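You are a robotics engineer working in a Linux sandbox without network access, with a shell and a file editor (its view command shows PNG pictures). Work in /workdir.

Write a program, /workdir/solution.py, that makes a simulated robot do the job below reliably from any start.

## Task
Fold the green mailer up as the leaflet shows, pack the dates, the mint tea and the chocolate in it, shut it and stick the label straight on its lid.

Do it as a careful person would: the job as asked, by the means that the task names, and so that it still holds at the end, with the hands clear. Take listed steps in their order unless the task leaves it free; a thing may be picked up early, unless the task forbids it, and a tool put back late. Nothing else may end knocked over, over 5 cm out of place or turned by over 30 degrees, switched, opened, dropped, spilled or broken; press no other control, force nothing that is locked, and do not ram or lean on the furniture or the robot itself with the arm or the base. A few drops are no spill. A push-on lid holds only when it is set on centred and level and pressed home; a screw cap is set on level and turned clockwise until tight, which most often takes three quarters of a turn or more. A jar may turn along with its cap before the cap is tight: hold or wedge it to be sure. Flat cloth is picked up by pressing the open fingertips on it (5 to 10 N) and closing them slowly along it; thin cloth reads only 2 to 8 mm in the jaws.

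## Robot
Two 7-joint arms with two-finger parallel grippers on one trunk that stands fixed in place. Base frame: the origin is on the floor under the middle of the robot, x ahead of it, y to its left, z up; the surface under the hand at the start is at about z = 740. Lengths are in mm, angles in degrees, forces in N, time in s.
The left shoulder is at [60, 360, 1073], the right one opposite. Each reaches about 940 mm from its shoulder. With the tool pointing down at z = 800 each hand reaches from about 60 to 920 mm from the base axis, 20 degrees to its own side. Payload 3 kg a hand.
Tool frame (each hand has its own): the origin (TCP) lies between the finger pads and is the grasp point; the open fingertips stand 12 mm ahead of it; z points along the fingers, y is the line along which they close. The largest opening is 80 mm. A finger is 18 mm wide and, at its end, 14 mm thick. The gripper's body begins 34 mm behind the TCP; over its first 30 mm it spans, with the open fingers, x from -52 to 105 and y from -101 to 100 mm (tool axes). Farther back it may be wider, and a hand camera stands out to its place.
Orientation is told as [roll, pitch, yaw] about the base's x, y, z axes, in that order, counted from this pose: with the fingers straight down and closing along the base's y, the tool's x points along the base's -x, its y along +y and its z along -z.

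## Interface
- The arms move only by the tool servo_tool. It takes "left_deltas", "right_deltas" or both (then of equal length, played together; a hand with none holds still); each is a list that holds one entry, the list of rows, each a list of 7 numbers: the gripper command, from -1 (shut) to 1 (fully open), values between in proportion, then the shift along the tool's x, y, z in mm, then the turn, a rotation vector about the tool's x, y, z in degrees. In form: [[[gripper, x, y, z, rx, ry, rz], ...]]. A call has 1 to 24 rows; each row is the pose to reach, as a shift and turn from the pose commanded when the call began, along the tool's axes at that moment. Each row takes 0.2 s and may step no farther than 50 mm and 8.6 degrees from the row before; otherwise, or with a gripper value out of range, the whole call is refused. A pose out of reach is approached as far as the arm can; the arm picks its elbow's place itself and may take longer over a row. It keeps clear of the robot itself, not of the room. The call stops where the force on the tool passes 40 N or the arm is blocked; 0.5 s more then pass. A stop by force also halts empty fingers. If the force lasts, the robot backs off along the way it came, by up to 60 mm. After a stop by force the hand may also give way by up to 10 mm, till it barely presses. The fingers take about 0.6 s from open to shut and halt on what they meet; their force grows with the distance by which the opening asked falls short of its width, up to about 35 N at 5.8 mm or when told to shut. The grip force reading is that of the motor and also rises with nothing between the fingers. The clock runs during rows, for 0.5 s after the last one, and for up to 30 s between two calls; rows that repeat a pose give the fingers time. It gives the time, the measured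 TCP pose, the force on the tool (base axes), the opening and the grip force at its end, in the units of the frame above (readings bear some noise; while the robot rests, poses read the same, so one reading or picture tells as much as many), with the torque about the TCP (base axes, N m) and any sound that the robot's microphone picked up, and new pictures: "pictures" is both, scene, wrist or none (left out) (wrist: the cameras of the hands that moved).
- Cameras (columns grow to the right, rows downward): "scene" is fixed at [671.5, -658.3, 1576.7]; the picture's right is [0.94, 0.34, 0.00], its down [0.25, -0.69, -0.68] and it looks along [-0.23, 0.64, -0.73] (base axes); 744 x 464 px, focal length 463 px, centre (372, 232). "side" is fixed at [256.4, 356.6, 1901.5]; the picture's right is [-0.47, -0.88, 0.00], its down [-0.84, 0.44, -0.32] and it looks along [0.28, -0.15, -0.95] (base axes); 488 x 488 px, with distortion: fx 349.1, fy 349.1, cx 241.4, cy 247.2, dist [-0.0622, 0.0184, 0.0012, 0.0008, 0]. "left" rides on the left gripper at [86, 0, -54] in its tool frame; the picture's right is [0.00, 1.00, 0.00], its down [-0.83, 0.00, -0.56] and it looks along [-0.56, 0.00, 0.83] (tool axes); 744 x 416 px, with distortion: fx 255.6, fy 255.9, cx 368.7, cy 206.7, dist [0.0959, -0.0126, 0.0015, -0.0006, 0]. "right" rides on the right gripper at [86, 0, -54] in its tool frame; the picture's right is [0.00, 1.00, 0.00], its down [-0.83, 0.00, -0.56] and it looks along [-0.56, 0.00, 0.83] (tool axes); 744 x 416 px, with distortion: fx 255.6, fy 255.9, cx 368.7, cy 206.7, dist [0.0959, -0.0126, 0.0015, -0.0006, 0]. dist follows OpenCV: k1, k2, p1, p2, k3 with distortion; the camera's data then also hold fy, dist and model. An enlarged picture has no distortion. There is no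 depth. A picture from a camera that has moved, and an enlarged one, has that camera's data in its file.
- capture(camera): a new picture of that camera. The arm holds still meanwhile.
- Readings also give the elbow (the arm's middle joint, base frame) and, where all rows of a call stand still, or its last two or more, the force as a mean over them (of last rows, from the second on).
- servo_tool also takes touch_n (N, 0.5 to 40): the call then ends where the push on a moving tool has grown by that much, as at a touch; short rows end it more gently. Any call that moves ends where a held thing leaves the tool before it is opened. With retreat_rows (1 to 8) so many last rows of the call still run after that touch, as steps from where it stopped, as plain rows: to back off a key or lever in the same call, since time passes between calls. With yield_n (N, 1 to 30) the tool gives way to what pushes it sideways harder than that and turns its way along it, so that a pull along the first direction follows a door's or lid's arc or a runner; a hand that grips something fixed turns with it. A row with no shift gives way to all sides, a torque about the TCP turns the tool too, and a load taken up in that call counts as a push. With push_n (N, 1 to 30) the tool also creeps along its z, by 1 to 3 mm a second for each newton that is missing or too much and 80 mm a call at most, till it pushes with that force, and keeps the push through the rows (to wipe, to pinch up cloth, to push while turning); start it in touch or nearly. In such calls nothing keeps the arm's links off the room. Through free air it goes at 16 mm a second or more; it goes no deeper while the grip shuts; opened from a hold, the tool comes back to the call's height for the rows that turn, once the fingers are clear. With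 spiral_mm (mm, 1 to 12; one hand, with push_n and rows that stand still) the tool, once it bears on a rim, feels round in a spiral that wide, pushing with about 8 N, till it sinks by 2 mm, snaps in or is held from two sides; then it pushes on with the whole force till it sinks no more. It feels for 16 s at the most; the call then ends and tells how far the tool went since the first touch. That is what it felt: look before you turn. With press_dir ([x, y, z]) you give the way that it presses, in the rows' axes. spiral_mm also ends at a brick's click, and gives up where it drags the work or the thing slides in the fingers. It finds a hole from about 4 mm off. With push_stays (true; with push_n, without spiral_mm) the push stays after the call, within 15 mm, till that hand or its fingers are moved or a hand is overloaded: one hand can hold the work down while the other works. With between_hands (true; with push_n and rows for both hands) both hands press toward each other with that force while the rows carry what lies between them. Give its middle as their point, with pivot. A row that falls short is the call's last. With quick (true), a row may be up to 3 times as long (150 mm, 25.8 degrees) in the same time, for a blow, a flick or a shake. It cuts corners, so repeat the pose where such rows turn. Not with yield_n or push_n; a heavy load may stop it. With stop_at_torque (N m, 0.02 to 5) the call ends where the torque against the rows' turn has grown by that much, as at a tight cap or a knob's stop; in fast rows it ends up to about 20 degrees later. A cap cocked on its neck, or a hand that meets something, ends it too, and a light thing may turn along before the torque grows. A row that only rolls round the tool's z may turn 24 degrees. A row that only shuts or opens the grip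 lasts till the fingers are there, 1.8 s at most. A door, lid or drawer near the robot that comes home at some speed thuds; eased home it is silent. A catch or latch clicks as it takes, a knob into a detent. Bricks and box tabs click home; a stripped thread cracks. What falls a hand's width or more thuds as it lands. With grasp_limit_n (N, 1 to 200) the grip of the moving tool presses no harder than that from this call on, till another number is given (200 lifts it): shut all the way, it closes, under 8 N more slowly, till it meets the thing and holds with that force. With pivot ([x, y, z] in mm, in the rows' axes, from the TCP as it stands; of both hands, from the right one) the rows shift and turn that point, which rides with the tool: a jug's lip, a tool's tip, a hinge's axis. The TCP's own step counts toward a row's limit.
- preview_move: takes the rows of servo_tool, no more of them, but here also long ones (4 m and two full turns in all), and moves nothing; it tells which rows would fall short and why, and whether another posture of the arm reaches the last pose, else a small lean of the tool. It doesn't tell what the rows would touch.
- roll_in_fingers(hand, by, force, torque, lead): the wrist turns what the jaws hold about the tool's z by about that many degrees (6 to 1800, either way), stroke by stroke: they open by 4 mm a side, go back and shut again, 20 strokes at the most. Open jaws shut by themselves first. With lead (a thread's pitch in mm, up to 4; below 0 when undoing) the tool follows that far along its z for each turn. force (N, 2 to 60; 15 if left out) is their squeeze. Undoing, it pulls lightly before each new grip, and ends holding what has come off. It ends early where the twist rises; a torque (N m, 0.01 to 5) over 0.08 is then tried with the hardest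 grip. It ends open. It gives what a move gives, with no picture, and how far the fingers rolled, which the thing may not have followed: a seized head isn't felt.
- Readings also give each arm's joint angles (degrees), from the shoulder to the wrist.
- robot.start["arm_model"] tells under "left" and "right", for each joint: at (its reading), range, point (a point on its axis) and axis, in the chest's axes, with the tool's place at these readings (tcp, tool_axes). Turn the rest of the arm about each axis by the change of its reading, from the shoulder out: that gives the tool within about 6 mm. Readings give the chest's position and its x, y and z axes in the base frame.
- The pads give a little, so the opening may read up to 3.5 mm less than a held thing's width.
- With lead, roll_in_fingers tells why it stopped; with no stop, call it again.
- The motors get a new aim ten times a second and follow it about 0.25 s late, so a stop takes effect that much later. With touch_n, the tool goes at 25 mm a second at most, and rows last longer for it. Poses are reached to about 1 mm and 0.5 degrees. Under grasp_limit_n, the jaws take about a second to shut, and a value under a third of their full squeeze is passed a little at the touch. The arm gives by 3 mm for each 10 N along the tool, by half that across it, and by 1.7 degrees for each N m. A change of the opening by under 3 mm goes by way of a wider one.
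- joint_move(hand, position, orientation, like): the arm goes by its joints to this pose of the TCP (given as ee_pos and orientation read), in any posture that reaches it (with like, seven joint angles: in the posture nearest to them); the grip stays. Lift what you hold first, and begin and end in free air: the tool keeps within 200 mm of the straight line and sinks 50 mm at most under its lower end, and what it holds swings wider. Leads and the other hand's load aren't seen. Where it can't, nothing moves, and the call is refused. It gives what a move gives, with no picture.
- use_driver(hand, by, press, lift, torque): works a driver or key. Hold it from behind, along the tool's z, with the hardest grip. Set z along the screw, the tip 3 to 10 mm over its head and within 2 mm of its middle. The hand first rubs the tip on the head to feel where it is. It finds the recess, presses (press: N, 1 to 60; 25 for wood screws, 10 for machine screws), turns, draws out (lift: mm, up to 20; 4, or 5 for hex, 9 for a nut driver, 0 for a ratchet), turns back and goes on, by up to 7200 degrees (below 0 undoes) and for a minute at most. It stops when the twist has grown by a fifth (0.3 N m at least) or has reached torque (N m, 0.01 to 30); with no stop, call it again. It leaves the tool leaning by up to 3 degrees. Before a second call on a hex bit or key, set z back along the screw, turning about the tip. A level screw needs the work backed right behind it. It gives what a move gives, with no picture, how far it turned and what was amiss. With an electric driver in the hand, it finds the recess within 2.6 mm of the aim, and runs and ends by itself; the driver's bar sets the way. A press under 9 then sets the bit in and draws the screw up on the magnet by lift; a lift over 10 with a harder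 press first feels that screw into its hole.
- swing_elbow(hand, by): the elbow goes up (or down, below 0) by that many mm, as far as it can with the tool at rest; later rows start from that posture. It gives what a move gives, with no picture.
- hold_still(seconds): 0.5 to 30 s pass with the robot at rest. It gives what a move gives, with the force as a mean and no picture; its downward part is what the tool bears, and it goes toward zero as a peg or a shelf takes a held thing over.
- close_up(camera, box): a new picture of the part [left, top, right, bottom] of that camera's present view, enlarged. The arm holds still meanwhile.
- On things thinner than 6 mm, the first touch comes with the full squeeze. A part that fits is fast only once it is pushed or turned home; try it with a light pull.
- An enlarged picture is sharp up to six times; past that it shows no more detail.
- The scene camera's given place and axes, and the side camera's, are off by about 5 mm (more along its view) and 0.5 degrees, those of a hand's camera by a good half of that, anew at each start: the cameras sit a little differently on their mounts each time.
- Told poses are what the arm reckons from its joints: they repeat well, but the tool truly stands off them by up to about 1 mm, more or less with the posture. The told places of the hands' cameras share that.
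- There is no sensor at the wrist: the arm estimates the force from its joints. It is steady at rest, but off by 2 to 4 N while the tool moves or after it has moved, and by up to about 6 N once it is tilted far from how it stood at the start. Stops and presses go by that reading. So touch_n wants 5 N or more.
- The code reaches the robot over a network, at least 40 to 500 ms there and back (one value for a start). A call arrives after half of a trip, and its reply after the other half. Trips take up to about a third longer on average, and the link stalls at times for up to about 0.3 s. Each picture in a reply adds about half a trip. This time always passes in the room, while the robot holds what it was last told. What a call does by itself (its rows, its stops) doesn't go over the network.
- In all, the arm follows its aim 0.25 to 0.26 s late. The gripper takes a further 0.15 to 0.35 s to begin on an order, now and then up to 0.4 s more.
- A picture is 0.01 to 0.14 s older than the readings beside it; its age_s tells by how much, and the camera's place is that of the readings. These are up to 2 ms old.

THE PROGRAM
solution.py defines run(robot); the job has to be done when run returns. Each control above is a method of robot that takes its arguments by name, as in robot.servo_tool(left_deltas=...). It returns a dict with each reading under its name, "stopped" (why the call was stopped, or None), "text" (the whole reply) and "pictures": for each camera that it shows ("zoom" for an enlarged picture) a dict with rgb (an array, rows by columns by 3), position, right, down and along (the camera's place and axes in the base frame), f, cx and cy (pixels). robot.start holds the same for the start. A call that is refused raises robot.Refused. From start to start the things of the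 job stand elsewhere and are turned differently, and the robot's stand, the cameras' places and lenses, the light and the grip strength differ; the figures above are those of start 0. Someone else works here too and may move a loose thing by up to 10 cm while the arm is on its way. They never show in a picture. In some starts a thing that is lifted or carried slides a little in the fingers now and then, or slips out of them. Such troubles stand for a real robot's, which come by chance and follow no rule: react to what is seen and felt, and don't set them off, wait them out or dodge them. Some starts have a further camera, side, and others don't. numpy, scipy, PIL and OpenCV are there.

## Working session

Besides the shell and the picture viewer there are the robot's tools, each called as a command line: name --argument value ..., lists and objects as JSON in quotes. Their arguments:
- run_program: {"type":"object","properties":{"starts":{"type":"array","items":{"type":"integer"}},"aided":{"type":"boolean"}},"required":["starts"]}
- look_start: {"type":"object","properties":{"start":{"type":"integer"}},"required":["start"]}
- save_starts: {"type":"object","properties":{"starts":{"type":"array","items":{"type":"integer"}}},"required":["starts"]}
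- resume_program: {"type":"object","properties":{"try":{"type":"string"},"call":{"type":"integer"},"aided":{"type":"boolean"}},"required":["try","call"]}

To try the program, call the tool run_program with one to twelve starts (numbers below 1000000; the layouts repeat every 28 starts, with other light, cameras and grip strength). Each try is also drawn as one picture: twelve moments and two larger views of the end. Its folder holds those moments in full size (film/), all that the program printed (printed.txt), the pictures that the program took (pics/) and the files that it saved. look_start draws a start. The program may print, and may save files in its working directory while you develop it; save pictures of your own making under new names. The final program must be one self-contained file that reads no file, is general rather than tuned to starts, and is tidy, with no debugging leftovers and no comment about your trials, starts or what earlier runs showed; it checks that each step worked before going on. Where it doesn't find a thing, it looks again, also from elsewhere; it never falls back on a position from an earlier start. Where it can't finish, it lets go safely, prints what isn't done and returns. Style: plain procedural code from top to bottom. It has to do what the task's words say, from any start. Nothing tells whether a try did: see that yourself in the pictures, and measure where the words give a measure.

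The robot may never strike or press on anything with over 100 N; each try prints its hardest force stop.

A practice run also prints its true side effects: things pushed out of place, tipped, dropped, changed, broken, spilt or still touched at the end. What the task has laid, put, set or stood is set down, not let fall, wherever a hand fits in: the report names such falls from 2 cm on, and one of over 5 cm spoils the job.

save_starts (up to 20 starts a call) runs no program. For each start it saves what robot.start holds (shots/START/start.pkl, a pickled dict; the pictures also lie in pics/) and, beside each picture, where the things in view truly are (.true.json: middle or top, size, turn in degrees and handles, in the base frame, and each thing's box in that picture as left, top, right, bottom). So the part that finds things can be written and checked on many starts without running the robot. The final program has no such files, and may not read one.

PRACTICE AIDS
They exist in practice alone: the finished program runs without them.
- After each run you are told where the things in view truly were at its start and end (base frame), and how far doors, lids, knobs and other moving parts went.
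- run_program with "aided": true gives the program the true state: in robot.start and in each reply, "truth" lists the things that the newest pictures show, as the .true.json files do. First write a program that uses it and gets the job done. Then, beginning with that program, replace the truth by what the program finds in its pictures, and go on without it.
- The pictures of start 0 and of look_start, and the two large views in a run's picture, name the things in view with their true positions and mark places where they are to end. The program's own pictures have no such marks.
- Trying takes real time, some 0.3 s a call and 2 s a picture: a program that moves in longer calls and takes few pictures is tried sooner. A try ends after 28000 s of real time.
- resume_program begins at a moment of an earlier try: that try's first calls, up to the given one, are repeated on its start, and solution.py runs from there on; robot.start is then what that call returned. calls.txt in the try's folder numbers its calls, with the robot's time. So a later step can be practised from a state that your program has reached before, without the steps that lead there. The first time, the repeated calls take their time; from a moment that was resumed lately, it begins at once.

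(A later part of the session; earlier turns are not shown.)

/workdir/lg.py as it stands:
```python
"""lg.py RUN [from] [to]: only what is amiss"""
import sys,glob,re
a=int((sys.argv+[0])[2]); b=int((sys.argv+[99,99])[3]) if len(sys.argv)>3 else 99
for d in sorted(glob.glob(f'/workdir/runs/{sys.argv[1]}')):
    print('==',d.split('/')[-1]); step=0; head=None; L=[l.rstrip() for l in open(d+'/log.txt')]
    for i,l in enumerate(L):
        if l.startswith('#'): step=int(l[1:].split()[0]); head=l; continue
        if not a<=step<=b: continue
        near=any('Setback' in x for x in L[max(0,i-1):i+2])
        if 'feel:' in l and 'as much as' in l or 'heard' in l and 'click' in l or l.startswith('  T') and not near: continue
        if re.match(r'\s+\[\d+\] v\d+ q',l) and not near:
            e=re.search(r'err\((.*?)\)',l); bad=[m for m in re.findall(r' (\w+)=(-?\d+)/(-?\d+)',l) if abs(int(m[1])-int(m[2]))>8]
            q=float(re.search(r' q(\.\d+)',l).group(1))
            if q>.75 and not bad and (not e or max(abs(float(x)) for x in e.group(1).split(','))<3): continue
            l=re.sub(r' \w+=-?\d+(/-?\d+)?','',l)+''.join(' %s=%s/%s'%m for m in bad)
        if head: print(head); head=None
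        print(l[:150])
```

```bash
cd /workdir && python3 lg.py '072*' 2>&1 | head -150
```

```text
== 072_start0
#1 [13] t=21 raising the front wall
  ![26] ['raise_front_wall:906', 'lift_by_edge:880'] stopped in row 13 (right hand): FORCE at 40 N
Setback in raising the front wall: stopped in row 13 (right hand): FORCE at 40 N
  [35] v13 q.98(343) (642,1,-175) err(-0.4,0.1,0.5)
  ![47] ['raise_front_wall:906', 'lift_by_edge:880'] stopped in row 14 (right hand): FORCE at 40 N
Setback in raising the front wall: stopped in row 14 (right hand): FORCE at 40 N
  [56] v19 q.97(343) (640,2,-173) err(-1.0,0.6,0.3)
#6 [174] t=378 folding the left ears
  [177] v57 q.86(262 RFE) (468,28,-1) err(4.2,-1.2,-0.2)
#7 [202] t=442 rolling the left wall in
  [222] v67 q.96(231 LFE) (469,28,-1) err(1.2,-3.0,0.1)
#9 [246] t=541 folding the right ears
  [254] v76 q.78(163) (476,30,-4) err(8.5,-1.3,-2.7)
#16 [389] t=874 packing the dates
  ![396] ['pack:1290', 'take_good:1271'] stopped in row 4 (left hand): the held thing left the tool
#18 [428] t=959 packing the chocolate
  chocolate v118 NONE [567.0, 465.0, 757.0]
  chocolate v120 NONE [567.0, 465.0, 757.0]
  chocolate v122 NONE [567.0, 465.0, 757.0]
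  chocolate v124 NONE [567.0, 465.0, 757.0]
  chocolate v126 NONE [567.0, 465.0, 757.0]
  chocolate v128 NONE [567.0, 465.0, 757.0]
Setback in packing the chocolate: the chocolate does not stay put
  [460] v131 q.95(445) (470,28,0) err(0.2,-0.6,0.0)
  chocolate v136 NONE [567.0, 465.0, 757.0]
  chocolate v138 NONE [567.0, 465.0, 757.0]
  chocolate v140 NONE [567.0, 465.0, 757.0]
  chocolate v142 NONE [567.0, 465.0, 757.0]
  chocolate v144 NONE [567.0, 465.0, 757.0]
  chocolate v146 NONE [567.0, 465.0, 757.0]
Setback in packing the chocolate: the chocolate does not stay put
  [501] v149 q.96(451) (471,27,0) err(0.9,-0.4,0.0)
  chocolate v154 NONE [567.0, 465.0, 757.0]
  chocolate v156 NONE [567.0, 465.0, 757.0]
  chocolate v158 NONE [567.0, 465.0, 757.0]
  chocolate v160 NONE [567.0, 465.0, 757.0]
  chocolate v162 NONE [567.0, 465.0, 757.0]
  chocolate v164 NONE [567.0, 465.0, 757.0]
Setback in packing the chocolate: the chocolate does not stay put
  [543] v167 q.95(445) (470,26,0) err(0.2,0.1,0.2)
  chocolate v172 NONE [567.0, 465.0, 757.0]
  chocolate v174 NONE [567.0, 465.0, 757.0]
  chocolate v176 NONE [567.0, 465.0, 757.0]
  chocolate v178 NONE [567.0, 465.0, 757.0]
  chocolate v180 NONE [567.0, 465.0, 757.0]
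  chocolate v182 NONE [567.0, 465.0, 757.0]
Setback in packing the chocolate: the chocolate does not stay put
Not done: packing the chocolate; changing hands; s
END t= 1243.4
== 072_start1
#15 [316] t=645 opening the lid wide
  [325] v89 q.21(-184 B F T LW)>.77(156 L LW RW) (569,-6,-50) err(1.7,-1.9,0.0) tilt1 L=-58/13
#16 [326] t=669 packing the dates
  ![336] ['pack:1293', 'approach:766'] stopped in row 9 (left hand): FORCE at 42 N
Setback in packing the dates: stopped in row 9 (left hand): FORCE at 42 N
  T LW=96
  [348] v93 q.75(159 L LW RW)>.75(163 L LW RW)>.88(239 LW) (582,-20,-60) err(2.0,-0.9,-0.1)
  [352] v95 q.88(299 L LW) (560,-53,-64) err(0.5,0.6,0.6) LW=-9/95
  [355] v97 q.80(228 LW RW) (560,-56,-65) err(-0.1,-0.3,-0.1) tilt5 LW=-9/95
  [359] v99 q.83(178 LW) (567,-53,-65) err(0.1,1.4,0.2) LW=-9/95
  [369] v101 q.99(208) (451,-9,5) err(0.2,0.9,0.8) LW=-9/95
  [375] v103 q.90(293 LW) (459,-3,-1) err(1.5,0.1,0.1) LW=-9/95
  [378] v105 q.90(289 LW) (460,-3,-1) err(1.6,0.3,0.1) LW=-9/95
  [385] v107 q.89(248 LW) (460,-2,-1) err(1.5,-0.5,0.1) LW=-9/95
  ![395] ['pack:1293', 'approach:766'] stopped in row 7 (left hand): FORCE at 49 N
Setback in packing the dates: stopped in row 7 (left hand): FORCE at 49 N
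  T T=45
  ![455] ['pack:1293', 'approach:766'] stopped in row 8 (left hand): FORCE at 45 N
Setback in packing the dates: stopped in row 8 (left hand): FORCE at 45 N
  [467] v131 q.88(237 LW)>.93(269) (523,39,-24) err(1.8,0.3,-0.2) LW=71/77
  ![512] ['pack:1293', 'approach:766'] stopped in row 7 (left hand): FORCE at 46 N
Setback in packing the dates: stopped in row 7 (left hand): FORCE at 46 N
  T L=10 RR=87 RI=92
Not done: packing the dates; packing the mint tea;
END t= 1041.7
== 072_start12
#0 [0] t=0 finding the things
  chocolate v7 err [3.0, -1.0, -0.1, -1.0]
#6 [113] t=247 folding the left ears
  [116] v39 q.89(296) (539,-99,-7) err(4.8,-1.4,-0.4)
  [134] v43 q.77(65 B) (544,-103,-8) err(3.3,-3.0,-0.1)
#7 [142] t=311 rolling the left wall in
  [156] v47 q.87(189) (544,-102,-8) err(1.0,-3.5,0.2)
  [162] v49 q.87(188) (544,-102,-8) err(1.0,-2.9,0.4) B=89/88
Setback in rolling the left wall in: the tab did not stay in its slot
  T B=87 LO=44 LR=50 LI=65 RBE=-9
  [185] v52 q.86(274 LI)>.88(308 LI) (544,-101,-8) err(0.1,-2.3,0.3) LI=11/64
  [189] v54 q.88(256) (549,-101,-8) err(5.1,-1.5,-0.0)
  [193] v56 q.86(173 RFE) (552,-103,-8) err(3.0,-1.5,-0.2)
  [201] v58 q.83(147 LFE) (529,30,-0) err(1.1,-1.6,-0.1) LI=10/64
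  [207] v60 q.86(170 LFE) (529,31,-0) err(1.3,-1.3,-0.1) B=90/88
Setback in rolling the left wall in: the side wall did not close
  T LFE=90 LO=81 LR=-0 LI=120
  [228] v62 q.92(400 LR LI)>.95(439) (530,34,1) err(0.9,-2.2,-0.4) LI=45/73
  [231] v64 q.89(249 LFE LI) (530,34,1) err(1.0,-1.6,-0.4) LI=45/73
  [239] v66 q.81(148 LFE LI) (532,34,0) err(1.7,-1.5,0.3) LI=45/73
Setback in rolling the left wall in: the side wall did not close
  T F=88 LFE=87 LO=68 LR=-31 LI=139
  [260] v68 q.94(418 LI)>.95(449) (532,34,0) err(0.9,-2.1,0.5) LI=42/84
  [263] v70 q.89(247 LFE LI) (532,35,0) err(0.8,-1.1,0.4) LI=42/84
  [271] v72 q.82(147 LFE LI) (534,34,0) err(2.0,-2.3,0.3) LI=41/84
  [277] v74 q.83(132) (534,33,1) err(1.6,-3.5,-0.3) B=87/88
Setback in rolling the left wall in: the side wall did not close
  T F=83 LO=51 LR=6 LI=85
Not done: rolling the left wall in; changing hands
END t= 656.5
== 072_start14
#0 [0] t=0 finding the things
  dates v7 err [1.0, 3.0, -0.1, 0.0]
#6 [112] t=232 folding the left ears
  [120] v41 q.97(245) (537,-112,-7) err(2.2,-3.6,-0.5)
#21 [439] t=916 sticking the label on
  label v119 [-0.5, 1.2, 0.0, 0.0, -0.0, -0.9] ('err', [-1.1, 1.7, -0.1], np.float64(0.1))
  label v120 [-0.0, -2.7, 2.1, 0.0, -0.0, -0.1] ('err', [-0.3, -1.0, 2.1], np.float64(-0.0))
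  label v121 [3.8, -0.9, 0.2, -0.3, -3.5, -0.0] ('err', [-1.2, 1.8, 0.7], np.float64(0.4))
#22 [464] t=975 pressing the label down
  label v125 [-0.6, 1.9, -1.5, -1.2, -4.3, -2.8] ('err', [-1.0, 0.3, 1.8], np.float64(-0.6))
The label lies 2.8 degrees off square.
The mailer is folded, packed, shut and labelled.
END t= 1007.1
== 072_start18
#0 [0] t=0 finding the things
  dates v7 err [-4.0, 1.0, -0.2, 0.0]
#21 [407] t=921 sticking the label on
  label v111 [-0.2, -1.4, 0.1, 0.0, -0.0, 0.4] ('err', [-0.5, 0.2, -0.0], np.float64(-0.6))
  label v112 [-0.1, 0.1, 1.2, 0.0, -0.0, 0.2] ('err', [-0.4, 0.5, 1.1], np.float64(-0.4))
  label v113 [4.9, 0.6, 0.2, -1.9, -2.1, -3.5] ('err', [0.6, -0.2, 0.4], np.float64(-5.7))
#22 [432] t=985 pressing the label down
  label v117 [-2.0, -4.6, -1.7, 0.4, -4.4, -0.6] ('err', [-1.2, -0.8, 1.5], np.float64(0.3))
The label lies 0.6 degrees off square.
The mailer is folded, packed, shut and labelled.
END t= 1019.4
== 072_start21
#0 [0] t=0 finding the things
  dates v7 err [3.0, -5.0, -0.2, 0.0]
  mint tea v7 err [3.0, -3.0, -0.2, 0.0]
  chocolate v7 err [3.0, 0.0, -0.2, 0.0]
#9 [203] t=446 folding the right ears
  [207] v62 q.95(220) (461,28,-2) err(4.2,-2.5,-1.0)
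  [211] v64 q.79(143 F) (467,27,-4) err(7.0,-2.0,-2.0)
#20 [413] t=913 shutting the lid
  ![432] ['shut_lid:1330'] stopped in row 6 (left hand): the held thing left the tool
#21 [445] t=991 sticking the label on
  [447] v122 q.87(270) (470,30,0) err(0.7,-0.9,0.1)
Setback in sticking the label on: the label is not where it should be
  [459] v125 q.86(234) (470,30,0) err(0.7,-0.9,0.1)
  [461] v127 q.85(225) (470,30,0) err(0.6,-0.9,0.1)
Setback in sticking the label on: the label is not where it should be
  [473] v130 q.89(265) (470,30,0) err(1.2,-1.4,0.0)
```

```bash
cd /workdir && cat src/10_base.py src/20_vision.py
```

```text
"""Fold the green mailer, pack the three goods, shut it and stick the label on its lid.

Lengths are in mm, angles in degrees, forces in N. The mailer's frame has its origin on the table
under the middle of the base panel, x toward the lid, y to the left and z up.
"""
from contextlib import suppress
from types import SimpleNamespace

import cv2
import numpy as np
from scipy import ndimage
from scipy.spatial.transform import Rotation

SIDE = {'left': 1, 'right': -1}
OTHER = {'left': 'right', 'right': 'left'}
SHOULDER = {'left': (60, 360), 'right': (60, -360)}
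TABLE_Z = 740.0
DOWN = np.diag([-1.0, 1.0, -1.0, 1.0])  # the tool with its fingers straight down
TIP = (0, 0, 12)                        # the fingertips in the tool's frame
FIST = 2                                # the opening of fingers that push and hold nothing
BACK = 16                               # the backs of such fingers, from the tool's axis

HALF_CARD = 1.5   # half of the card's thickness
WALL_X = 51.3     # creases of the front and the back wall
WALL_Y = 103.0    # creases of the outer side walls
HEIGHT = 73.0     # of the walls
LID_DEPTH = 99.3
TUCK_DEPTH = 66.4

rig = SimpleNamespace(robot=None, reply=None, aim={}, grip={}, holds={}, carried=None, latched=[])
room = SimpleNamespace(places={})  # where the things lie, and how far each spot is from them
known = {}  # all that was measured: the mailer's pose and folds, the cameras' seats


class Setback(Exception):
    """A step did not work."""


# ---------------------------------------------------------------- geometry

def unit(angle):
    return np.array([np.cos(np.radians(angle)), np.sin(np.radians(angle))])


def wrap(angle, middle=0.0, period=360.0):
    return (angle - middle + period / 2) % period - period / 2 + middle


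def ramp(value, start, end):
    return np.clip((value - start) / (end - start), 0, 1)


def shift(x, y, z):
    pose = np.eye(4)
    pose[:3, 3] = x, y, z
    return pose


def turn(x=0.0, y=0.0, z=0.0):
    """The turn by a rotation vector."""
    pose = np.eye(4)
    pose[:3, :3] = cv2.Rodrigues(np.radians([x, y, z]))[0]
    return pose


def turn_of(pose):
    return Rotation.from_matrix(pose[:3, :3]).as_rotvec(degrees=True)


def yaw_of(pose):
    return np.degrees(np.arctan2(pose[1, 0], pose[0, 0]))


def apart(a, b):
    """How far two poses differ: by their places, or by how far their turn moves the hand's body."""
    return max(np.linalg.norm(a[:3, 3] - b[:3, 3]), 1.7 * np.linalg.norm(turn_of(a.T @ b)))


def out_of(pose, points):
    return np.asarray(points) @ pose[:3, :3].T + pose[:3, 3]


def into(pose, points):
    return (np.asarray(points) - pose[:3, 3]) @ pose[:3, :3]


def unit_rows(vectors):
    return vectors / np.maximum(np.linalg.norm(vectors, axis=-1, keepdims=True), 1e-9)


def mailer(values=known):
    return shift(values['x'], values['y'], values['z']) @ turn(z=values['yaw'])


# ---------------------------------------------------------------- motion

def at(x, y, z, yaw=0, lx=0, ly=0, grip=None, point=TIP, frame=None):
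    """A waypoint with a point of the tool at (x, y, z); the hand leans by lx, ly toward +x, +y."""
    frame = mailer() if frame is None else frame
    posture = turn(y=lx) @ turn(x=-ly) @ turn(z=yaw) @ DOWN
    return frame @ shift(x, y, z) @ posture @ shift(*-np.array(point, float)), grip


def by(hand, x=0, y=0, z=0, grip=None):
    """A waypoint shifted from the hand's present aim along the mailer's axes."""
    return shift(*mailer()[:3, :3] @ [x, y, z]) @ rig.aim[hand], grip


def measured(hand):
    pose = shift(*rig.reply[hand + '_ee_pos'])
    pose[:3, :3] = Rotation.from_euler('xyz', rig.reply[hand + '_orientation'], degrees=True).as_matrix()
    return pose @ DOWN


def tip(hand):
    return into(mailer(), out_of(measured(hand), TIP))


def opening(hand):
    return rig.reply[hand + '_grip_width']


def coordinates(hand, pose):
    """Place, lean and yaw of a pose, with the yaw on the side to which the wrist can turn."""
    up = -pose[:3, 2]
    lean = unit_rows(np.cross([0, 0, 1], up)) * np.degrees(np.arccos(np.clip(up[2], -1, 1)))
    yaw = wrap(yaw_of(turn(*-lean) @ pose @ DOWN), SIDE[hand] * (0.9 * np.linalg.norm(lean) - 50))
    return np.r_[pose[:3, 3], lean[:2], yaw]


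def pose_from(c):
    return shift(*c[:3]) @ turn(c[3], c[4]) @ turn(z=c[5]) @ DOWN


def rows_through(ways, step, swing):
    """Each hand's rows through its waypoints, in time with the other; fast legs ease out."""
    rows = {hand: [(rig.aim[hand], rig.grip[hand])] for hand in ways}
    for leg in range(max(map(len, ways.values()))):
        legs, length, angle = {}, 0, 0
        for hand, way in ways.items():
            pose, grip = way[min(leg, len(way) - 1)]
            a, b = coordinates(hand, rows[hand][-1][0]), coordinates(hand, pose)
            legs[hand] = a, b, rows[hand][-1][1] if grip is None else grip
            probes = [pose_from(c) for c in np.linspace(a, b, 5)]
            angle = max(angle, *[4 * np.linalg.norm(turn_of(p.T @ q)) for p, q in zip(probes, probes[1:])])
            length = max(length, np.linalg.norm(b[:3] - a[:3]))
        count = max(1, int(np.ceil(max(length / step, angle / swing) - 1e-3)))
        shares = [i / count for i in range(1, count)]
        if length / count > 14:
            shares += [1 - 0.4 / count, 1 - 0.12 / count]
        for hand, (a, b, grip) in legs.items():
            rows[hand] += [(pose_from(a + share * (b - a)), grip) for share in shares + [1]]
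    return {hand: rows[hand][1:] for hand in ways}


def delta(hand, pose, grip):
    change = np.linalg.inv(rig.aim[hand]) @ pose
    return np.r_[np.clip(grip / 40 - 1, -1, 1), change[:3, 3], turn_of(change)].tolist()


def move(ways, step=40, swing=8, wait=0, retreat=True, **options):
    """Move hands through their waypoints by at most `step` and `swing` a row, then rest `wait` rows."""
    rows = {hand: way + way[-1:] * wait for hand, way in rows_through(ways, step, swing).items()}
    done, total = 0, max(map(len, rows.values()))
    while done < total:
        deltas = {hand + '_deltas': [[delta(hand, *row) for row in rows[hand][done:done + 24]]] for hand in ways}
        reply = rig.reply = rig.robot.servo_tool(**deltas, **options)
        trouble = reply['stopped']
        for hand in ways:
            rig.aim[hand], rig.grip[hand] = rows[hand][done:done + 24][-1]
            short = apart(rig.aim[hand], measured(hand)) if f'{hand} hand out of reach' in reply['text'] else 0
            if trouble or 'push_n' in options or short > 3:
                rig.aim[hand] = measured(hand)
            if short > 10:
                trouble = 'a pose is out of reach'
        pushing = not rig.carried and not any(hand in rig.holds for hand in ways)
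        if pushing and trouble and 'held thing left' in trouble and trouble.startswith('stopped in row '):
            done += max(1, int(trouble.split()[3]) - 1)
        elif trouble:
            rig.aim = {hand: measured(hand) for hand in SIDE}
            if retreat:
                move({hand: [row_before(hand, rows[hand][:done + 24])] for hand in ways}, step=10, retreat=False)
            raise Setback(trouble)
        else:
            done += 24


def row_before(hand, rows):
    """A waypoint a little way back along the rows on which a hand got stuck."""
    distances = [apart(pose, measured(hand)) for pose, _ in rows]
    passed = [index for index in range(np.argmin(distances)) if distances[index] > 25]
    return rows[max(passed, default=0)][0], None


def go(hand, *way, **options):
    move({hand: way}, **options)


def settle(hand, *way, **options):
    """Move to a place in free air and there take the aim from the readings, as a press offsets it."""
    go(hand, *way, wait=2, **options)
    if apart(rig.aim[hand], measured(hand)) > 1:
        rig.aim[hand] = measured(hand)


def feel(hand, waypoint, step=2):
    """Move toward a waypoint until the hand touches something."""
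    with suppress(Setback):
        go(hand, waypoint, step=step, touch_n=7, retreat=False)


def bear_down(hand, force):
    """Aim below the surface until the give of the arm makes up the force."""
    goal = rig.reply[hand + '_contact_force'][2] + force
    for _ in range(5):
        missing = goal - rig.reply[hand + '_contact_force'][2]
        if abs(missing) > 2.5:
            go(hand, by(hand, z=-0.3 * missing), step=2, wait=1)


def keep_pushing(hand, force):
    """Push straight down until the hand moves again, also through stops of the other hand."""
    bear_down(hand, 0.7 * force)
    go(hand, by(hand), wait=4, push_n=force, push_stays=True, press_dir=(-rig.aim[hand][2, :3]).tolist())


def unwind(hand):
    """Bring an arm whose wrist has wound up back to its plain posture, if there is a way."""
    with suppress(rig.robot.Refused):
        rig.reply = rig.robot.joint_move(hand=hand, position=[480, SIDE[hand] * 360, TABLE_Z + 300],
                                         orientation=[0, 0, 0], like=[0, -18, 0, 140, 0, 56, 0])
        rig.aim[hand] = measured(hand)


def dwell(seconds):
    rig.reply = rig.robot.hold_still(seconds=seconds)


# ---------------------------------------------------------------- the mailer as a hinged sheet

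def rectangle(x0, x1, y0, y1):
    return [(x0, y0), (x1, y0), (x1, y1), (x0, y1)]


def mailer_panels():
    """For each panel: the one it hangs on, a point of its crease, the crease's axis, its outline."""
    panels = {
        'base': (None, (51.3, 0), (0, 1), rectangle(-51.3, 51.3, -103, 103)),
        'front': ('base', (-51.3, 0), (0, 1), rectangle(-124.3, -51.3, -100, 100)),
        'back': ('base', (51.3, 0), (0, -1), rectangle(51.3, 124.3, -100, 100)),
        'lid': ('back', (124.3, 0), (0, -1), rectangle(124.3, 223.6, -92, 92)),
        'tuck': ('lid', (223.6, 0), (0, -1), [(223.6, -87), (268, -87), (283.5, -80.5), (290, -65),
                                              (290, 65), (283.5, 80.5), (268, 87), (223.6, 87)])}
    ear = np.array([(54.5, 100), (122, 100), (120.5, 123), (106, 146.5), (54.5, 146.5)])
    wing = [(126.5, 92), (128, 104), (134, 119), (146, 135.5), (168, 155.5), (195, 155.5), (217, 92)]
    inner = [(-48.5, 183), (48.5, 183), (45.5, 253), (-45.5, 253)]
    for hand, s in SIDE.items():
        for name, parent, y, outline in (
                ('front ear', 'front', 100, ear * [-1, 1]), ('back ear', 'back', 100, ear),
                ('wing', 'lid', 92, wing), ('outer', 'base', 103, rectangle(-52.5, 52.5, 103, 176)),
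                ('rim', hand + ' outer', 176, rectangle(-48.5, 48.5, 176, 183)),
                ('inner', hand + ' rim', 183, inner)):
            panels[f'{hand} {name}'] = parent, (0, s * y), (s, 0), np.array(outline) * [1, s]
    return panels


def make_sheet(outlines, half, spacing):
    """Convex panels as half planes, and points along their borders with the outward normals."""
    planes, points, normals, owner = {}, [], [], []
    for name, outline in outlines.items():
        corners = np.array(outline, float)
        sides = np.roll(corners, -1, axis=0) - corners
        outward = unit_rows(sides[:, ::-1] * [1, -1])
        outward *= np.sign(outward[0] @ (corners[0] - corners.mean(axis=0)))
        planes[name] = outward, (outward * corners).sum(axis=1)
        for corner, side, normal in zip(corners, sides, outward):
            count = int(np.linalg.norm(side) / spacing)
            for i in range(count):
                points.append([*corner + side * (i + 1) / (count + 1), half])
                normals.append([*normal, 0])
                owner.append(name)
    points, normals = np.array(points), np.array(normals)
    beyond = (points + 0.5 * normals)[:, :2]
    crease = np.any([(beyond @ n.T - d).max(axis=1) < 0 for n, d in planes.values()], axis=0)
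    return SimpleNamespace(planes=planes, points=points, normals=normals, crease=crease, half=half,
                           owner=np.array([list(planes).index(name) for name in owner]))


def panel_poses(values):
    """The base counts as a fold too: a barely raised lid outweighs it and tips it up."""
    poses = {}
    for name, (parent, crease, axis, _) in PANELS.items():
        fold = turn(axis[0] * values[name], axis[1] * values[name])
        fold[:3, 3] = [*crease, HALF_CARD] - fold[:3, :3] @ [*crease, HALF_CARD]
        poses[name] = (poses[parent] if parent else mailer(values)) @ fold
    return np.array(list(poses.values()))


PANELS = mailer_panels()
FOLDS = {name: (-45 if 'ear' in name else -9, 111) for name in PANELS if name != 'base'} | {'lid': (-81, 96)}
BOX = make_sheet({name: panel[3] for name, panel in PANELS.items()}, HALF_CARD, 6)
BOX.poses, BOX.colour = panel_poses, 'green'
FRINGE = 0.25  # pixels of a border that the colour masks lose
GRAIN = 0.7    # borders are matched in steps of a pixel, but of no fewer millimetres than this
SEAT = {hand: [f'{hand} camera {i}' for i in range(6)] for hand in SIDE}


# ---------------------------------------------------------------- pictures

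def picture(hand):
    """A picture from a hand's camera, with its colours sorted and the hands that may hide things."""
    shot = rig.robot.capture(camera=hand)['pictures'][hand]
    return make_view(hand, shot, {h: (measured(h), opening(h)) for h in SIDE})


def make_view(hand, shot, hands):
    pose = shift(*shot['position'])
    pose[:3, :3] = np.transpose([shot['right'], shot['down'], shot['along']])
    rgb = cv2.GaussianBlur(np.asarray(shot['rgb'], np.float32), (0, 0), 0.6) + 6
    red, blue = np.log(rgb[..., 0] / rgb[..., 1]), np.log(rgb[..., 2] / rgb[..., 1])
    light = rgb.min(axis=2) / np.percentile(rgb.max(axis=2), 90)
    colours = {
        'green': ramp(-red, 0.02, 0.32) * ramp(-blue, 0, 0.08),
        'white': ramp(light, 0.45, 0.65) * ramp(abs(red - blue), 0.4, 0.2),
        'wood': (red > 0.08) & (red - blue > 0.3),
        'dates': ramp(red + blue, 0.1, 0.3) * ramp(red, 0.05, 0.15),
        'mint tea': ramp(-red, 0.1, 0.3) * ramp(blue, -0.18, -0.1) * ramp(blue, 0.18, 0.1),
        'chocolate': ramp(red - blue, 0.8, 1.0)}
    return SimpleNamespace(hand=hand, shot=shot, pose=pose, hands=hands,
                           colours={name: np.float32(mask) for name, mask in colours.items()})


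def camera(view, values=known):
    seat = [values[name] for name in SEAT[view.hand]]
    return view.pose @ shift(*seat[:3]) @ turn(*seat[3:])


def project(view, points, values=known):
    """Pixels of points; those outside of the lens's field get a place outside of the picture."""
    shot, local = view.shot, into(camera(view, values), points)
    x, y = np.moveaxis(np.clip(local[..., :2] / np.maximum(local[..., 2:], 1), -1.9, 1.9), -1, 0)
    k1, k2, p1, p2, k3 = shot.get('dist', np.zeros(5))
    r = np.minimum(x * x + y * y, 4)
    radial = 1 + r * (k1 + r * (k2 + r * k3))
    u = x * radial + 2 * p1 * x * y + p2 * (r + 2 * x * x)
    v = y * radial + 2 * p2 * x * y + p1 * (r + 2 * y * y)
    return np.stack([shot['f'] * u + shot['cx'], shot.get('fy', shot['f']) * v + shot['cy']], axis=-1) - 0.5


def sample(view, colour, pixels):
    return cv2.remap(view.colours[colour], np.float32(pixels), None, cv2.INTER_LINEAR, borderMode=cv2.BORDER_REPLICATE)


def in_picture(view, pixels):
    return np.all((pixels > 4) & (pixels < np.array(view.shot['rgb'].shape[1::-1]) - 5), axis=-1)


def in_sight(view, points):
    """Which points lie within the picture and behind no part of a hand."""
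    seen = in_picture(view, project(view, points))
    for hand, (pose, grip) in view.hands.items():
        parts = [((-23, -104, -130), (23, 104, -32)), ((-55, -20, -83), (-25, 20, -42))]
        for s in (1, -1):
            parts += [((-11, s * (grip / 2 - 2), -10), (11, s * (grip / 2 + 18), 15)),
                      ((-13, s * (grip / 2 + 4), -36), (13, s * (grip / 2 + 28), -10))]
        if hand != view.hand:
            parts += [((25, -17, -100), (108, 17, -47)), ((-55, -100, -290), (55, 100, -100))]
        eye = into(pose, camera(view)[:3, 3])
        rays = into(pose, points) - eye + 1e-9
        for low, high in parts:
            a, b = (low - eye) / rays, (high - eye) / rays
            seen &= np.minimum(a, b).max(axis=-1).clip(0) > np.maximum(a, b).min(axis=-1).clip(None, 1)
    return seen


# ---------------------------------------------------------------- fitting a sheet to pictures

def placed(poses, owner, points):
    return np.einsum('nij,nj->ni', poses[owner, :3, :3], points) + poses[owner, :3, 3]


def crossings(sheet, poses, eye, points):
    """By how far the line of sight to each point misses each panel, and how far ahead of the point."""
    miss, ahead = [], []
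    for pose, (normals, offsets) in zip(poses, sheet.planes.values()):
        start = into(pose, eye)
        rays = into(pose, points) - start
        share = (sheet.half - start[2]) / (rays[:, 2] + 1e-9)
        outside = ((start[:2] + share[:, None] * rays[:, :2]) @ normals.T - offsets).max(axis=1)
        miss.append(np.where(share > 0, outside, np.inf))
        ahead.append((1 - share) * np.linalg.norm(rays, axis=1))
    return np.array(miss), np.array(ahead)


def borders(sheet, view, values):
    """The border points at which the picture should change from the sheet's colour to another."""
    poses, eye = sheet.poses(values), camera(view, values)[:3, 3]
    axes = poses[sheet.owner, :3, :3]
    to_eye = eye - placed(poses, sheet.owner, sheet.points)
    pixel = np.linalg.norm(to_eye, axis=1) / view.shot['f']
    to_eye = np.einsum('nji,nj->ni', axes, unit_rows(to_eye))
    face, edge = to_eye[:, 2], (to_eye * sheet.normals).sum(axis=1)
    points = sheet.points + sheet.half * (
        np.outer(np.sign(face) * np.where(sheet.crease, -edge, 1), [0, 0, 1])
        + (sheet.crease * abs(face))[:, None] * sheet.normals)
    reach = (2.5 * pixel / np.maximum(abs(face), 0.15))[:, None] * sheet.normals
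    spots, beside = placed(poses, sheet.owner, points), placed(poses, sheet.owner, points + reach)
    enclosed = np.array([name in rig.latched and 'outer' not in name for name in sheet.planes])
    seen = in_sight(view, spots) & (abs(face) > 0.08) & ~enclosed[sheet.owner]
    other = np.arange(len(poses))[:, None] != sheet.owner
    miss, ahead = crossings(sheet, poses, eye, spots)
    seen &= ~np.any(other & ((miss < 4) & (ahead > 5) | (miss < 0) & (ahead > 0)), axis=0)
    clear = ~np.any(other & (crossings(sheet, poses, eye, beside)[0] < 0), axis=0)
    seen &= clear | (~sheet.crease & (2 * sheet.half * edge > 1.8 * pixel))
    along = np.cross([0, 0, 1], sheet.normals[seen])
    pixels = project(view, spots[seen], values)
    tangent = project(view, placed(poses, sheet.owner[seen], points[seen] + along), values) - pixels
    outward = unit_rows(tangent[:, ::-1] * [1, -1])
    outward *= np.sign(((project(view, beside[seen], values) - pixels) * outward).sum(axis=1))[:, None]
    return SimpleNamespace(owner=sheet.owner[seen], points=points[seen], pixels=pixels, outward=outward,
                           grain=np.maximum(1, GRAIN / pixel[seen]))


def match(sheet, view, values, reach):
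    """The borders with their offsets, in grains, to the nearest step of colour within reach."""
    found = borders(sheet, view, values)
    found.offset = found.strength = np.zeros(len(found.owner))
    if len(found.owner):
        steps = np.arange(-reach - 3, reach + 3.1, 0.25)
        across = np.outer(found.grain, steps)[..., None] * found.outward[:, None]
        lines = sample(view, sheet.colour, found.pixels[:, None] + across)
        drop = ndimage.correlate1d(lines, np.r_[np.ones(10), 0, -np.ones(10)] / 10, axis=1)
        peaks = (drop > 0.35) & (drop == ndimage.maximum_filter1d(drop, 13, axis=1)) & (abs(steps) <= reach)
        merit = peaks * drop * np.exp(-(steps / reach) ** 2)
        found.offset, found.strength = steps[merit.argmax(axis=1)] + FRINGE, 1.0 * peaks.any(axis=1)
    return found


def agreement(sheet, views, values, tolerance=2.0):
    """For each panel, how many border points find their step of colour, and how many should."""
    hits, counts = np.zeros((2, len(sheet.planes)))
    for view in views:
        found = match(sheet, view, values, tolerance)
        hits += np.bincount(found.owner, found.strength, len(hits))
        counts += np.bincount(found.owner, None, len(hits))
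    return hits, counts


def fit(sheet, views, values, spread, reaches=(16, 10, 6, 4, 3)):
    """The values that lay the sheet's borders on the pictures; `spread` tells how far each may be off."""
    names, sigma = list(spread), np.array(list(spread.values()), float)
    first = np.array([values[name] for name in names])
    for reach in reaches:
        found = [match(sheet, view, values, reach) for view in views]
        slopes = []
        for name in names:
            nudged = {**values, name: values[name] + 0.1}
            poses = sheet.poses(nudged)
            slopes.append(np.concatenate([
                ((project(view, placed(poses, f.owner, f.points), nudged) - f.pixels) * f.outward).sum(axis=1)
                / f.grain for view, f in zip(views, found)]) / 0.1)
        slopes = np.transpose(slopes)
        offset, strength = np.concatenate([[f.offset, f.strength] for f in found], axis=1)
        now, change = np.array([values[name] for name in names]), np.zeros(len(names))
        for scale in reach * np.array([1, 0.6, 0.4, 0.3, 0.25]):
            weighted = slopes.T * (0.2 * strength / (1 + ((offset - slopes @ change) / scale) ** 2) ** 2)
            change = np.linalg.solve(weighted @ slopes + np.diag(sigma ** -2),
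                                     weighted @ offset - (now - first) / sigma ** 2)
        values = {**values, **dict(zip(names, now + change))}
    return values
```

```bash
cd /workdir && cat src/30_find.py src/40_room.py src/50_hold.py
```

```text
# ---------------------------------------------------------------- finding things

GOODS = {'dates': (120, 45), 'mint tea': (110, 46), 'chocolate': (120, 42)}
GOODS_HEIGHT = 16
BOARD_HEIGHT = 9
LABEL_SIZE = 70
FEEDER_HEIGHT = 75
LABEL_SHIFT = [f'label {name}' for name in ('x', 'y', 'z', 'roll', 'pitch', 'yaw')]
LABEL_PINCH = 24.4  # the label's frame lies this far from its middle, level with the fingertips


def label_poses(values):
    offset = [values[name] for name in LABEL_SHIFT]
    return np.array([values['label'] @ shift(*offset[:3]) @ turn(*offset[3:])])


LABEL = make_sheet({'label': rectangle(LABEL_PINCH - 35, LABEL_PINCH + 35, -35, 35)}, 0, 3)
LABEL.poses, LABEL.colour = label_poses, 'white'


def grid(xs, ys, z=0.0):
    return np.stack(np.broadcast_arrays(np.reshape(xs, (-1, 1)), np.reshape(ys, (1, -1)), float(z)), axis=-1)


def search(views, values, span, swing):
    """The mailer's pose at which the pictures are green inside of its outline and not around it."""
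    poses = panel_poses(values)
    probes = np.concatenate([placed(poses, BOX.owner, BOX.points + out * BOX.normals)
                             for out in (-25, -10, 10, 25)])[::13]
    signs = [np.where(crossings(BOX, poses, camera(view)[:3, 3], probes)[0].min(axis=0) < 0, 1, -1) for view in views]
    steps = np.arange(-span, span + 1, 15)
    shifts = grid(steps, steps).reshape(-1, 1, 3)
    trials = []
    for yaw in np.arange(-swing, swing + 1, 6):
        points = out_of(mailer(values) @ turn(z=yaw), into(mailer(values), probes)) + shifts
        merit = 0
        for view, sign in zip(views, signs):
            pixels = project(view, points)
            merit += ((sample(view, 'green', pixels) - 0.3) * in_picture(view, pixels)) @ sign
        trials.append((merit.max(), *shifts[merit.argmax(), 0, :2], yaw))
    _, x, y, yaw = max(trials)
    return {**values, 'x': values['x'] + x, 'y': values['y'] + y, 'yaw': wrap(values['yaw'] + yaw)}


def scan(views, values, name, low, high):
    """The angle of one fold that explains the most borders."""
    trials = []
    for angle in np.arange(low, high + 1, 3.0):
        hits, counts = agreement(BOX, views, {**values, name: angle}, 5)
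        trials.append((hits.sum() - 0.3 * counts.sum(), angle))
    return max(trials)[1]


def measure(views, values, doubts):
    """Fit the mailer; `doubts` gives the range of each fold that may have changed."""
    spread = {**{name: 2 for name in FOLDS if name not in rig.latched}, 'x': 20, 'y': 20, 'yaw': 8,
              **dict.fromkeys(SEAT['left'][:3] + SEAT['right'][:3], 0.7)}
    for reaches in ((24, 16, 10, 6), (12, 8, 5, 3)):
        for name, (low, high) in doubts.items():
            values = {**values, name: scan(views, values, name, low, high)}
            spread[name] = np.clip(high - low, 0.01, 10)
        values = fit(BOX, views, values, spread, reaches)
    hits, counts = agreement(BOX, views, values, 3)
    return SimpleNamespace(values={name: values[name] for name in (*PANELS, 'x', 'y', 'yaw')},
                           merit=2 * hits.sum() - counts.sum(), quality=hits.sum() / max(counts.sum(), 60),
                           misfits=[name for name, hit, count in zip(PANELS, hits, counts) if hit < 0.6 * count - 2])


def look(doubts=None, thorough=False):
    """Measure the mailer anew with both cameras; a thorough look also searches for folds that do not fit."""
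    views, doubts = [picture(hand) for hand in SIDE], doubts or {}
    best = measure(views, known, doubts)
    if best.quality < 0.75:
        other = measure(views, search(views, known, 120, 30), doubts)
        best = other if other.merit > best.merit + 12 else best
    if thorough and best.misfits:
        suspects = {*best.misfits, *[PANELS[name][0] for name in best.misfits]} - set(rig.latched)
        other = measure(views, known | best.values, {name: FOLDS[name] for name in FOLDS if name in suspects})
        best = other if other.merit > best.merit + 12 else best
    if best.quality < 0.5:
        raise Setback('the mailer does not look as it should')
    known.update(best.values)


def find_patch(views, colour, size, heights, centre, span):
    """The rectangle of a size that shows a colour best at all heights: its merit and its frame."""
    cell = span / 100
    steps = np.arange(-100, 101) * cell
    votes, chances = 0, 1e-3
    for view in views:
        layers = [grid(centre[0] + steps, centre[1] + steps, known['z'] + height) for height in heights]
        seen = in_sight(view, layers[-1]) / np.linalg.norm(layers[-1] - view.pose[:3, 3], axis=-1) ** 4 * 1e12
        votes += seen * np.min([sample(view, colour, project(view, points)) for points in layers], axis=0)
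        chances += seen
    mask = cv2.morphologyEx(votes / chances, cv2.MORPH_CLOSE, disc(5 / cell))
    near = steps[abs(steps) < size[0] * 0.7 + 12]
    trials = []
    for yaw in range(0, 180, 2):
        outside = (abs(into(turn(z=yaw), grid(near, near))[..., :2]) - np.divide(size, 2)).max(axis=-1)
        inside = np.clip(0.5 - outside / cell, 0, 1)
        around = (outside < 12) - inside
        merit = cv2.filter2D(mask, -1, inside / inside.sum() - around / around.sum(), borderType=cv2.BORDER_REPLICATE)
        trials.append((merit.max(), *steps[list(np.unravel_index(merit.argmax(), merit.shape))], yaw))
    merit, x, y, yaw = max(trials)
    return merit, shift(centre[0] + x, centre[1] + y, known['z'] + heights[0]) @ turn(z=yaw)


def find_good(views, name, centre, span, floor=BOARD_HEIGHT):
    """The frame under the middle of a good, with x along it, or None."""
    merit, frame = find_patch(views, name, GOODS[name], (floor, floor + GOODS_HEIGHT), centre, span)
    return frame if merit > 0.4 else None


def find_label(views, centre, span):
    """The frame of the label at the feeder's height, with x away from the robot, or None."""
    merit, frame = find_patch(views, 'white', (LABEL_SIZE, LABEL_SIZE), [FEEDER_HEIGHT], centre, span)
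    if merit < 0.4:
        return None
    return shift(*frame[:3, 3]) @ turn(z=wrap(yaw_of(frame), 0, 90)) @ shift(-LABEL_PINCH, 0, 0)


def fit_label(views, frame, spread):
    """The label's offset from the frame where it should be, and its own frame."""
    values = {**known, 'label': frame, **dict.fromkeys(LABEL_SHIFT, 0.0)}
    values = fit(LABEL, views, values, dict(zip(LABEL_SHIFT, spread)), (24, 16, 10, 6, 4, 3))
    hits, counts = agreement(LABEL, views, values, 3)
    if hits[0] < 0.5 * max(counts[0], 40):
        raise Setback('the label is not where it should be')
    return [values[name] for name in LABEL_SHIFT], label_poses(values)[0]


def disc(radius):
    return cv2.getStructuringElement(cv2.MORPH_ELLIPSE, (2 * round(radius) + 1,) * 2)


def look_down(frame, x, y, z, yaw, lx, ly):
    """Pictures from both hands, held at mirrored poses."""
    move({hand: [at(x, s * y, z, -s * yaw, lx, s * ly, 80, frame=frame)] for hand, s in SIDE.items()}, wait=3)
    return [picture(hand) for hand in SIDE]


def survey(attempt):
    """Find all things, and on the flat mailer measure how the hands' cameras truly sit."""
    known.update(dict.fromkeys([*PANELS, *SEAT['left'], *SEAT['right']], 0.0), x=520.0, y=0.0, z=TABLE_Z, yaw=0.0)
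    high = look_down(mailer(), -60 + 50 * attempt, 330 - 60 * attempt, 340, 0, 20, 0)
    high += look_down(mailer(), 20, 170, 320, 0, 5, 0)
    known.update(fit(BOX, high, search(high, known, 240, 180), {'x': 30, 'y': 30, 'yaw': 10}))
    over = shift(np.clip(known['x'], 470, 560), known['y'] / 2, TABLE_Z)
    near = look_down(over, 0, 130, 230, 90, 0, 0) + look_down(over, -40, 150, 190, 0, -5, 15)
    spread = {'x': 30, 'y': 30, 'z': 0.5, 'yaw': 10}
    for hand in SIDE:
        spread.update(zip(SEAT[hand], (3, 3, 4, 0.4, 0.4, 0.4)))
    known.update(fit(BOX, high + near, known, spread, (16, 10, 6, 4, 3, 2)))
    for view in high + near:
        hits, counts = agreement(BOX, [view], known)
        if hits.sum() < 0.6 * counts.sum():
            raise Setback('the flat mailer was not found')
    room.places = {name: find_good(high, name, (550, 200), 500) for name in GOODS}
    room.places['label'] = find_label(high, (550, -300), 400)
    for name, frame in room.places.items():
        if frame is None:
            raise Setback(f'the {name} was not found')
    map_room(high + near)


# ---------------------------------------------------------------- room on the table

CELL = 5
MAP = grid(np.arange(-100, 1300, CELL), np.arange(-900, 900, CELL))
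SPOTS = grid(np.arange(350, 720, 10), np.arange(-250, 310, 10))  # where the mailer may be put

# For each stage: where the hands pass low beside the mailer, and the points that each has to reach.
STAGES = {
    'wing': ([(120, 320, -175, -90), (230, 275, -235, -175)], [('right', 215, -130), ('left', -25, 20)]),
    'walls': ([(290, 410, -75, 5), (-100, 100, 190, 335)], [('right', 300, -50), ('right', -120, -36), ('left', 0, 210)]),
    'left': ([(-130, 70, 100, 400)], [('left', -30, 260), ('right', -50, -60)]),
    'right': ([(-130, 70, -385, -100)], [('right', -30, -260), ('left', -50, 60)]),
    'lid': ([(-100, 160, -230, -100), (-60, 250, -90, 330)], [('left', -40, 70), ('right', -40, -100)])}


def cells(points):
    index = np.rint((points[..., :2] - MAP[0, 0, :2]) / CELL).astype(int).clip(0, np.array(MAP.shape[:2]) - 1)
    return index[..., 0], index[..., 1]


def within(frame, x0, x1, y0, y1):
    x, y, _ = np.moveaxis(into(frame, MAP), -1, 0)
    return (x > x0) & (x < x1) & (y > y0) & (y < y1)


def distance_from(mask):
    return CELL * (ndimage.distance_transform_edt(~mask) - ndimage.distance_transform_edt(mask))


def map_room(views):
    """Map the table: a spot is free if some picture shows bare wood there, or the mailer lies on it."""
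    table = MAP + [0, 0, known['z']]
    free = np.any([in_sight(view, table) & (sample(view, 'wood', project(view, table)) > 0.5) for view in views], axis=0)
    free = cv2.morphologyEx(np.uint8(free), cv2.MORPH_OPEN, disc(2))
    flat = into(mailer(), MAP)[..., :2]
    for normals, offsets in BOX.planes.values():
        free |= (flat @ normals.T - offsets).max(axis=-1) < 10
    parts = ndimage.label(cv2.morphologyEx(free, cv2.MORPH_CLOSE, disc(4)))[0]
    free = parts == parts[cells(mailer()[:3, 3])]
    room.edge = np.percentile(MAP[free.argmax(axis=0)[free.any(axis=0)], 0, 0], 45)
    board = np.any([within(room.places[name], -72, 72, -45, 45) for name in GOODS], axis=0)
    feeder = within(room.places['label'], -12, 135, -62, 62)
    tall = feeder | (~free & (MAP[..., 0] > room.edge + 60) & (distance_from(board | feeder) > 50))
    room.from_tall, room.from_board = distance_from(tall), distance_from(board)


def crowding(places, yaw, zones=(), reaches=()):
    """How badly the hands would fare with the mailer at each of these places."""
    cost = np.zeros(places.shape[:-1])
    for x0, x1, y0, y1 in zones:
        points = out_of(turn(z=yaw), grid(np.linspace(x0, x1, 9), np.linspace(y0, y1, 9)).reshape(-1, 3))
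        cost += ((25 - room.from_tall[cells(places[..., None, :] + points)].min(axis=-1)).clip(0) / 6) ** 2
    for hand, x, y in reaches:
        radius = np.linalg.norm((places + out_of(turn(z=yaw), (x, y, 0)))[..., :2] - SHOULDER[hand], axis=-1)
        cost += ((radius - 770).clip(0) / 6) ** 2 + ((380 - radius).clip(0) / 15) ** 2
    return cost


def obstruction(yaw, margin=20):
    """How badly the mailer itself would fit at each spot, with a margin to the board."""
    points = into(mailer(), placed(panel_poses(known), BOX.owner, BOX.points))[::3]
    index = cells(SPOTS[..., None, :] + out_of(turn(z=yaw), points))
    return (((20 - room.from_tall[index].min(axis=-1)).clip(0) / 4) ** 2
            + (5 * (1 - room.from_board[index].min(axis=-1) / margin).clip(0)) ** 2
            + ((room.edge + 90 - SPOTS[..., 0]).clip(0) / 6) ** 2)


def plan_slide(stage, slack=2.5):
    """Poses (x, y, yaw) that lead the mailer to the best place for a stage; none if it stands well."""
    def cost(yaw):
        liking = ((SPOTS[..., 0] - 470) / 60) ** 2 + ((SPOTS[..., 1] - 30) / 150) ** 2 + (yaw / 12) ** 2
        return liking + obstruction(yaw, 120 if stage == 'lid' else 20) + crowding(SPOTS, yaw, *STAGES[stage])

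    away = np.linalg.norm(SPOTS[..., :2] - [known['x'], known['y']], axis=-1)
    costs = {yaw: cost(yaw) for yaw in range(-25, 26, 5)}
    goal = min(costs, key=lambda yaw: costs[yaw].min())
    if cost(wrap(known['yaw'])).flat[away.argmin()] < costs[goal].min() + slack:
        return []
    yaws = np.linspace(wrap(known['yaw']), goal, max(9, int(abs(wrap(known['yaw']) - goal) / 5)))[1:]
    effort = 0.1 * (grid(range(-4, 5), range(-4, 5)) ** 2).sum(axis=-1)
    totals = [away ** 2]
    for yaw in yaws:
        totals.append(ndimage.grey_erosion(totals[-1], structure=-effort, mode='nearest') + obstruction(yaw))
    path, onward = [], 100 * costs[goal]
    for yaw, total in zip(yaws[::-1], totals[::-1]):
        spot = SPOTS.reshape(-1, 3)[(total + onward).argmin()]
        path.insert(0, (spot[0], spot[1], yaw))
        onward = 0.001 * ((SPOTS - spot) ** 2).sum(axis=-1) + 1e9 * (abs(SPOTS - spot).max(axis=-1) > 41)
    return path


# ---------------------------------------------------------------- holding the mailer

def side_of(hand):
    """The side of the mailer that lies toward this hand."""
    return SIDE[hand] if abs(wrap(known['yaw'])) < 90 else -SIDE[hand]


def park(hand, *way, y=200):
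    """Bring a hand to its own side of the mailer, from where its camera sees all of it."""
    s = SIDE[hand]
    frame = shift(max(known['x'], 440), known['y'], known['z']) @ turn(z=np.clip(wrap(known['yaw'], 0, 180), -20, 20))
    settle(hand, *way, at(-20, s * y, 170, 0, 0, s * 15, 80, frame=frame))


def let_go(hand):
    """Put back what the hand carries, draw its fingers out along their length and park it."""
    if hand == 'left' and rig.carried:
        width, above, down = rig.carried
        if abs(opening(hand) - width) < 8:
            go(hand, by(hand, z=max(0, CARRY_HEIGHT - tip(hand)[2])), above, step=13)
            feel(hand, down, step=5)
        rig.carried = None
    hold = rig.holds.pop(hand, None)
    if hold in (None, 'front wall'):
        go(hand, by(hand, grip=min(80, opening(hand) + (60 if hold else 12))), wait=2, grasp_limit_n=SOFT_GRIP)
    way = []
    if tip(hand)[2] < 160 or abs(tip(hand)[1]) < 150:
        clear = shift(0, 0, 25) @ rig.aim[hand] @ shift(0, 0, -10)
        way = [(clear, None), (clear @ shift(0, 0, -75), None)]
    go(hand, by(hand), *way, step=20, grasp_limit_n=200)
    park(hand)


def approach(hand, way, **options):
    """Go along a way that is given relative to the mailer, and again if that has been moved meanwhile."""
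    for _ in range(3):
        before = mailer()
        settle(hand, *way(), **options)
        look()
        if apart(before, mailer()) < 8:
            return
    raise Setback('the mailer does not stay put')


def press_on(hand, hold, x, y, z, force, **posture):
    """Hold the mailer down with two spread fingertips."""
    approach(hand, lambda: [at(x, y, z + 90, **posture), at(x, y, z + 45, **posture)])
    go(hand, at(x, y, z + 8, **posture), at(x, y, z + 4, **posture), step=8)
    rig.holds[hand] = hold
    bear_down(hand, force)
    known['base'] = 0.0


def pinch_front_wall(hand, flip=0):
    """Take the front wall between the fingers: firmly if it is upright, lightly if it slants."""
    def fork(above, angle, grip=56):
        x, z = (61 if upright else 56) * unit(angle)
        return at(-WALL_X - x - upright * above / 4, s * 60, z - 8.5 + above, flip - s * 90,
                  lx=lean, grip=grip, frame=panel_poses(known)[0])

    s, upright = side_of(hand), known['front'] > 75
    lean = min(-3, 85 - known['back']) if upright else 0  # keeps the hand's body off the lid
    approach(hand, lambda: [fork(90, known['front']), fork(45, known['front'])])
    go(hand, fork(30, known['front']), fork(0, known['front']), step=12)
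    rig.holds[hand] = 'front wall'
    go(hand, fork(0, 90 + lean if upright else known['front'], 0), wait=8, step=2, grasp_limit_n=200 if upright else 12)
    if not 1 < opening(hand) < (8 if upright else 35):
        raise Setback('the front wall is not between the fingers')


def slide(hand, path):
    """Lead the mailer over the table by its front wall, as far along the path as the wrist can turn."""
    def length(flip):
        wrist = wrap(known['yaw'] + flip - side_of(hand) * 90, -SIDE[hand] * 80) - wrap(known['yaw'])
        return np.argmin([abs(wrist + yaw + SIDE[hand] * 80) < 120 for _, _, yaw in path] + [False])

    flip = max((0, 180), key=length)
    path = path[:length(flip)]
    settle(OTHER[hand], at(450, -SIDE[hand] * 400, 260, 0, 0, -SIDE[hand] * 20, frame=shift(0, 0, known['z'])))
    pinch_front_wall(hand, flip)
    look({'front': (known['front'] - 3, known['front'] + 9 + 2 * known['base']), 'base': (0, known['base'])})
    grasp = np.linalg.inv(mailer()) @ rig.aim[hand]
    try:
        go(hand, *[(shift(x, y, known['z'] + 4) @ turn(z=yaw) @ grasp, None) for x, y, yaw in path], step=13, swing=5.5)
        go(hand, by(hand, z=-4), step=2, wait=1)
    finally:
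        pose = measured(hand) @ np.linalg.inv(grasp)
        known.update(x=pose[0, 3], y=pose[1, 3], yaw=yaw_of(pose))


def lay_out(stage):
    """Slide the flat mailer to where there is room for a stage, with its lid away from the robot."""
    for slack in (2.5, 4, 6, 9, 15):
        path = plan_slide(stage, slack)
        if not path:
            return
        rest = known['front']
        slide('right', path)
        let_go('right')
        park('left')
        look({'front': (rest - 6, rest + 9)})
    raise Setback('the mailer did not stay where it was slid')


def hold_front_wall(hand, stage):
    """Bring the mailer to the place for a stage and hold it down by its front wall."""
    if rig.holds.get(hand) == 'front wall':
        return
    path = plan_slide(stage)
    if path:
        slide(hand, path)
    else:
        pinch_front_wall(hand)
    keep_pushing(hand, 18)
    park(OTHER[hand])
    look()


def hold_side_wall():
    """The right hand holds the box down by the top of its right wall, clear of the lid's way."""
    if 'right' in rig.holds:
        return
    if plan_slide('lid'):
        hold_front_wall('left', 'lid')
        let_go('left')
    press_on('right', 'side wall', 0, -105, HEIGHT + 3, 0, yaw=-90, ly=-70, grip=58, point=(-8.8, 0, 9.5))
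    keep_pushing('right', 22)
    look()
```

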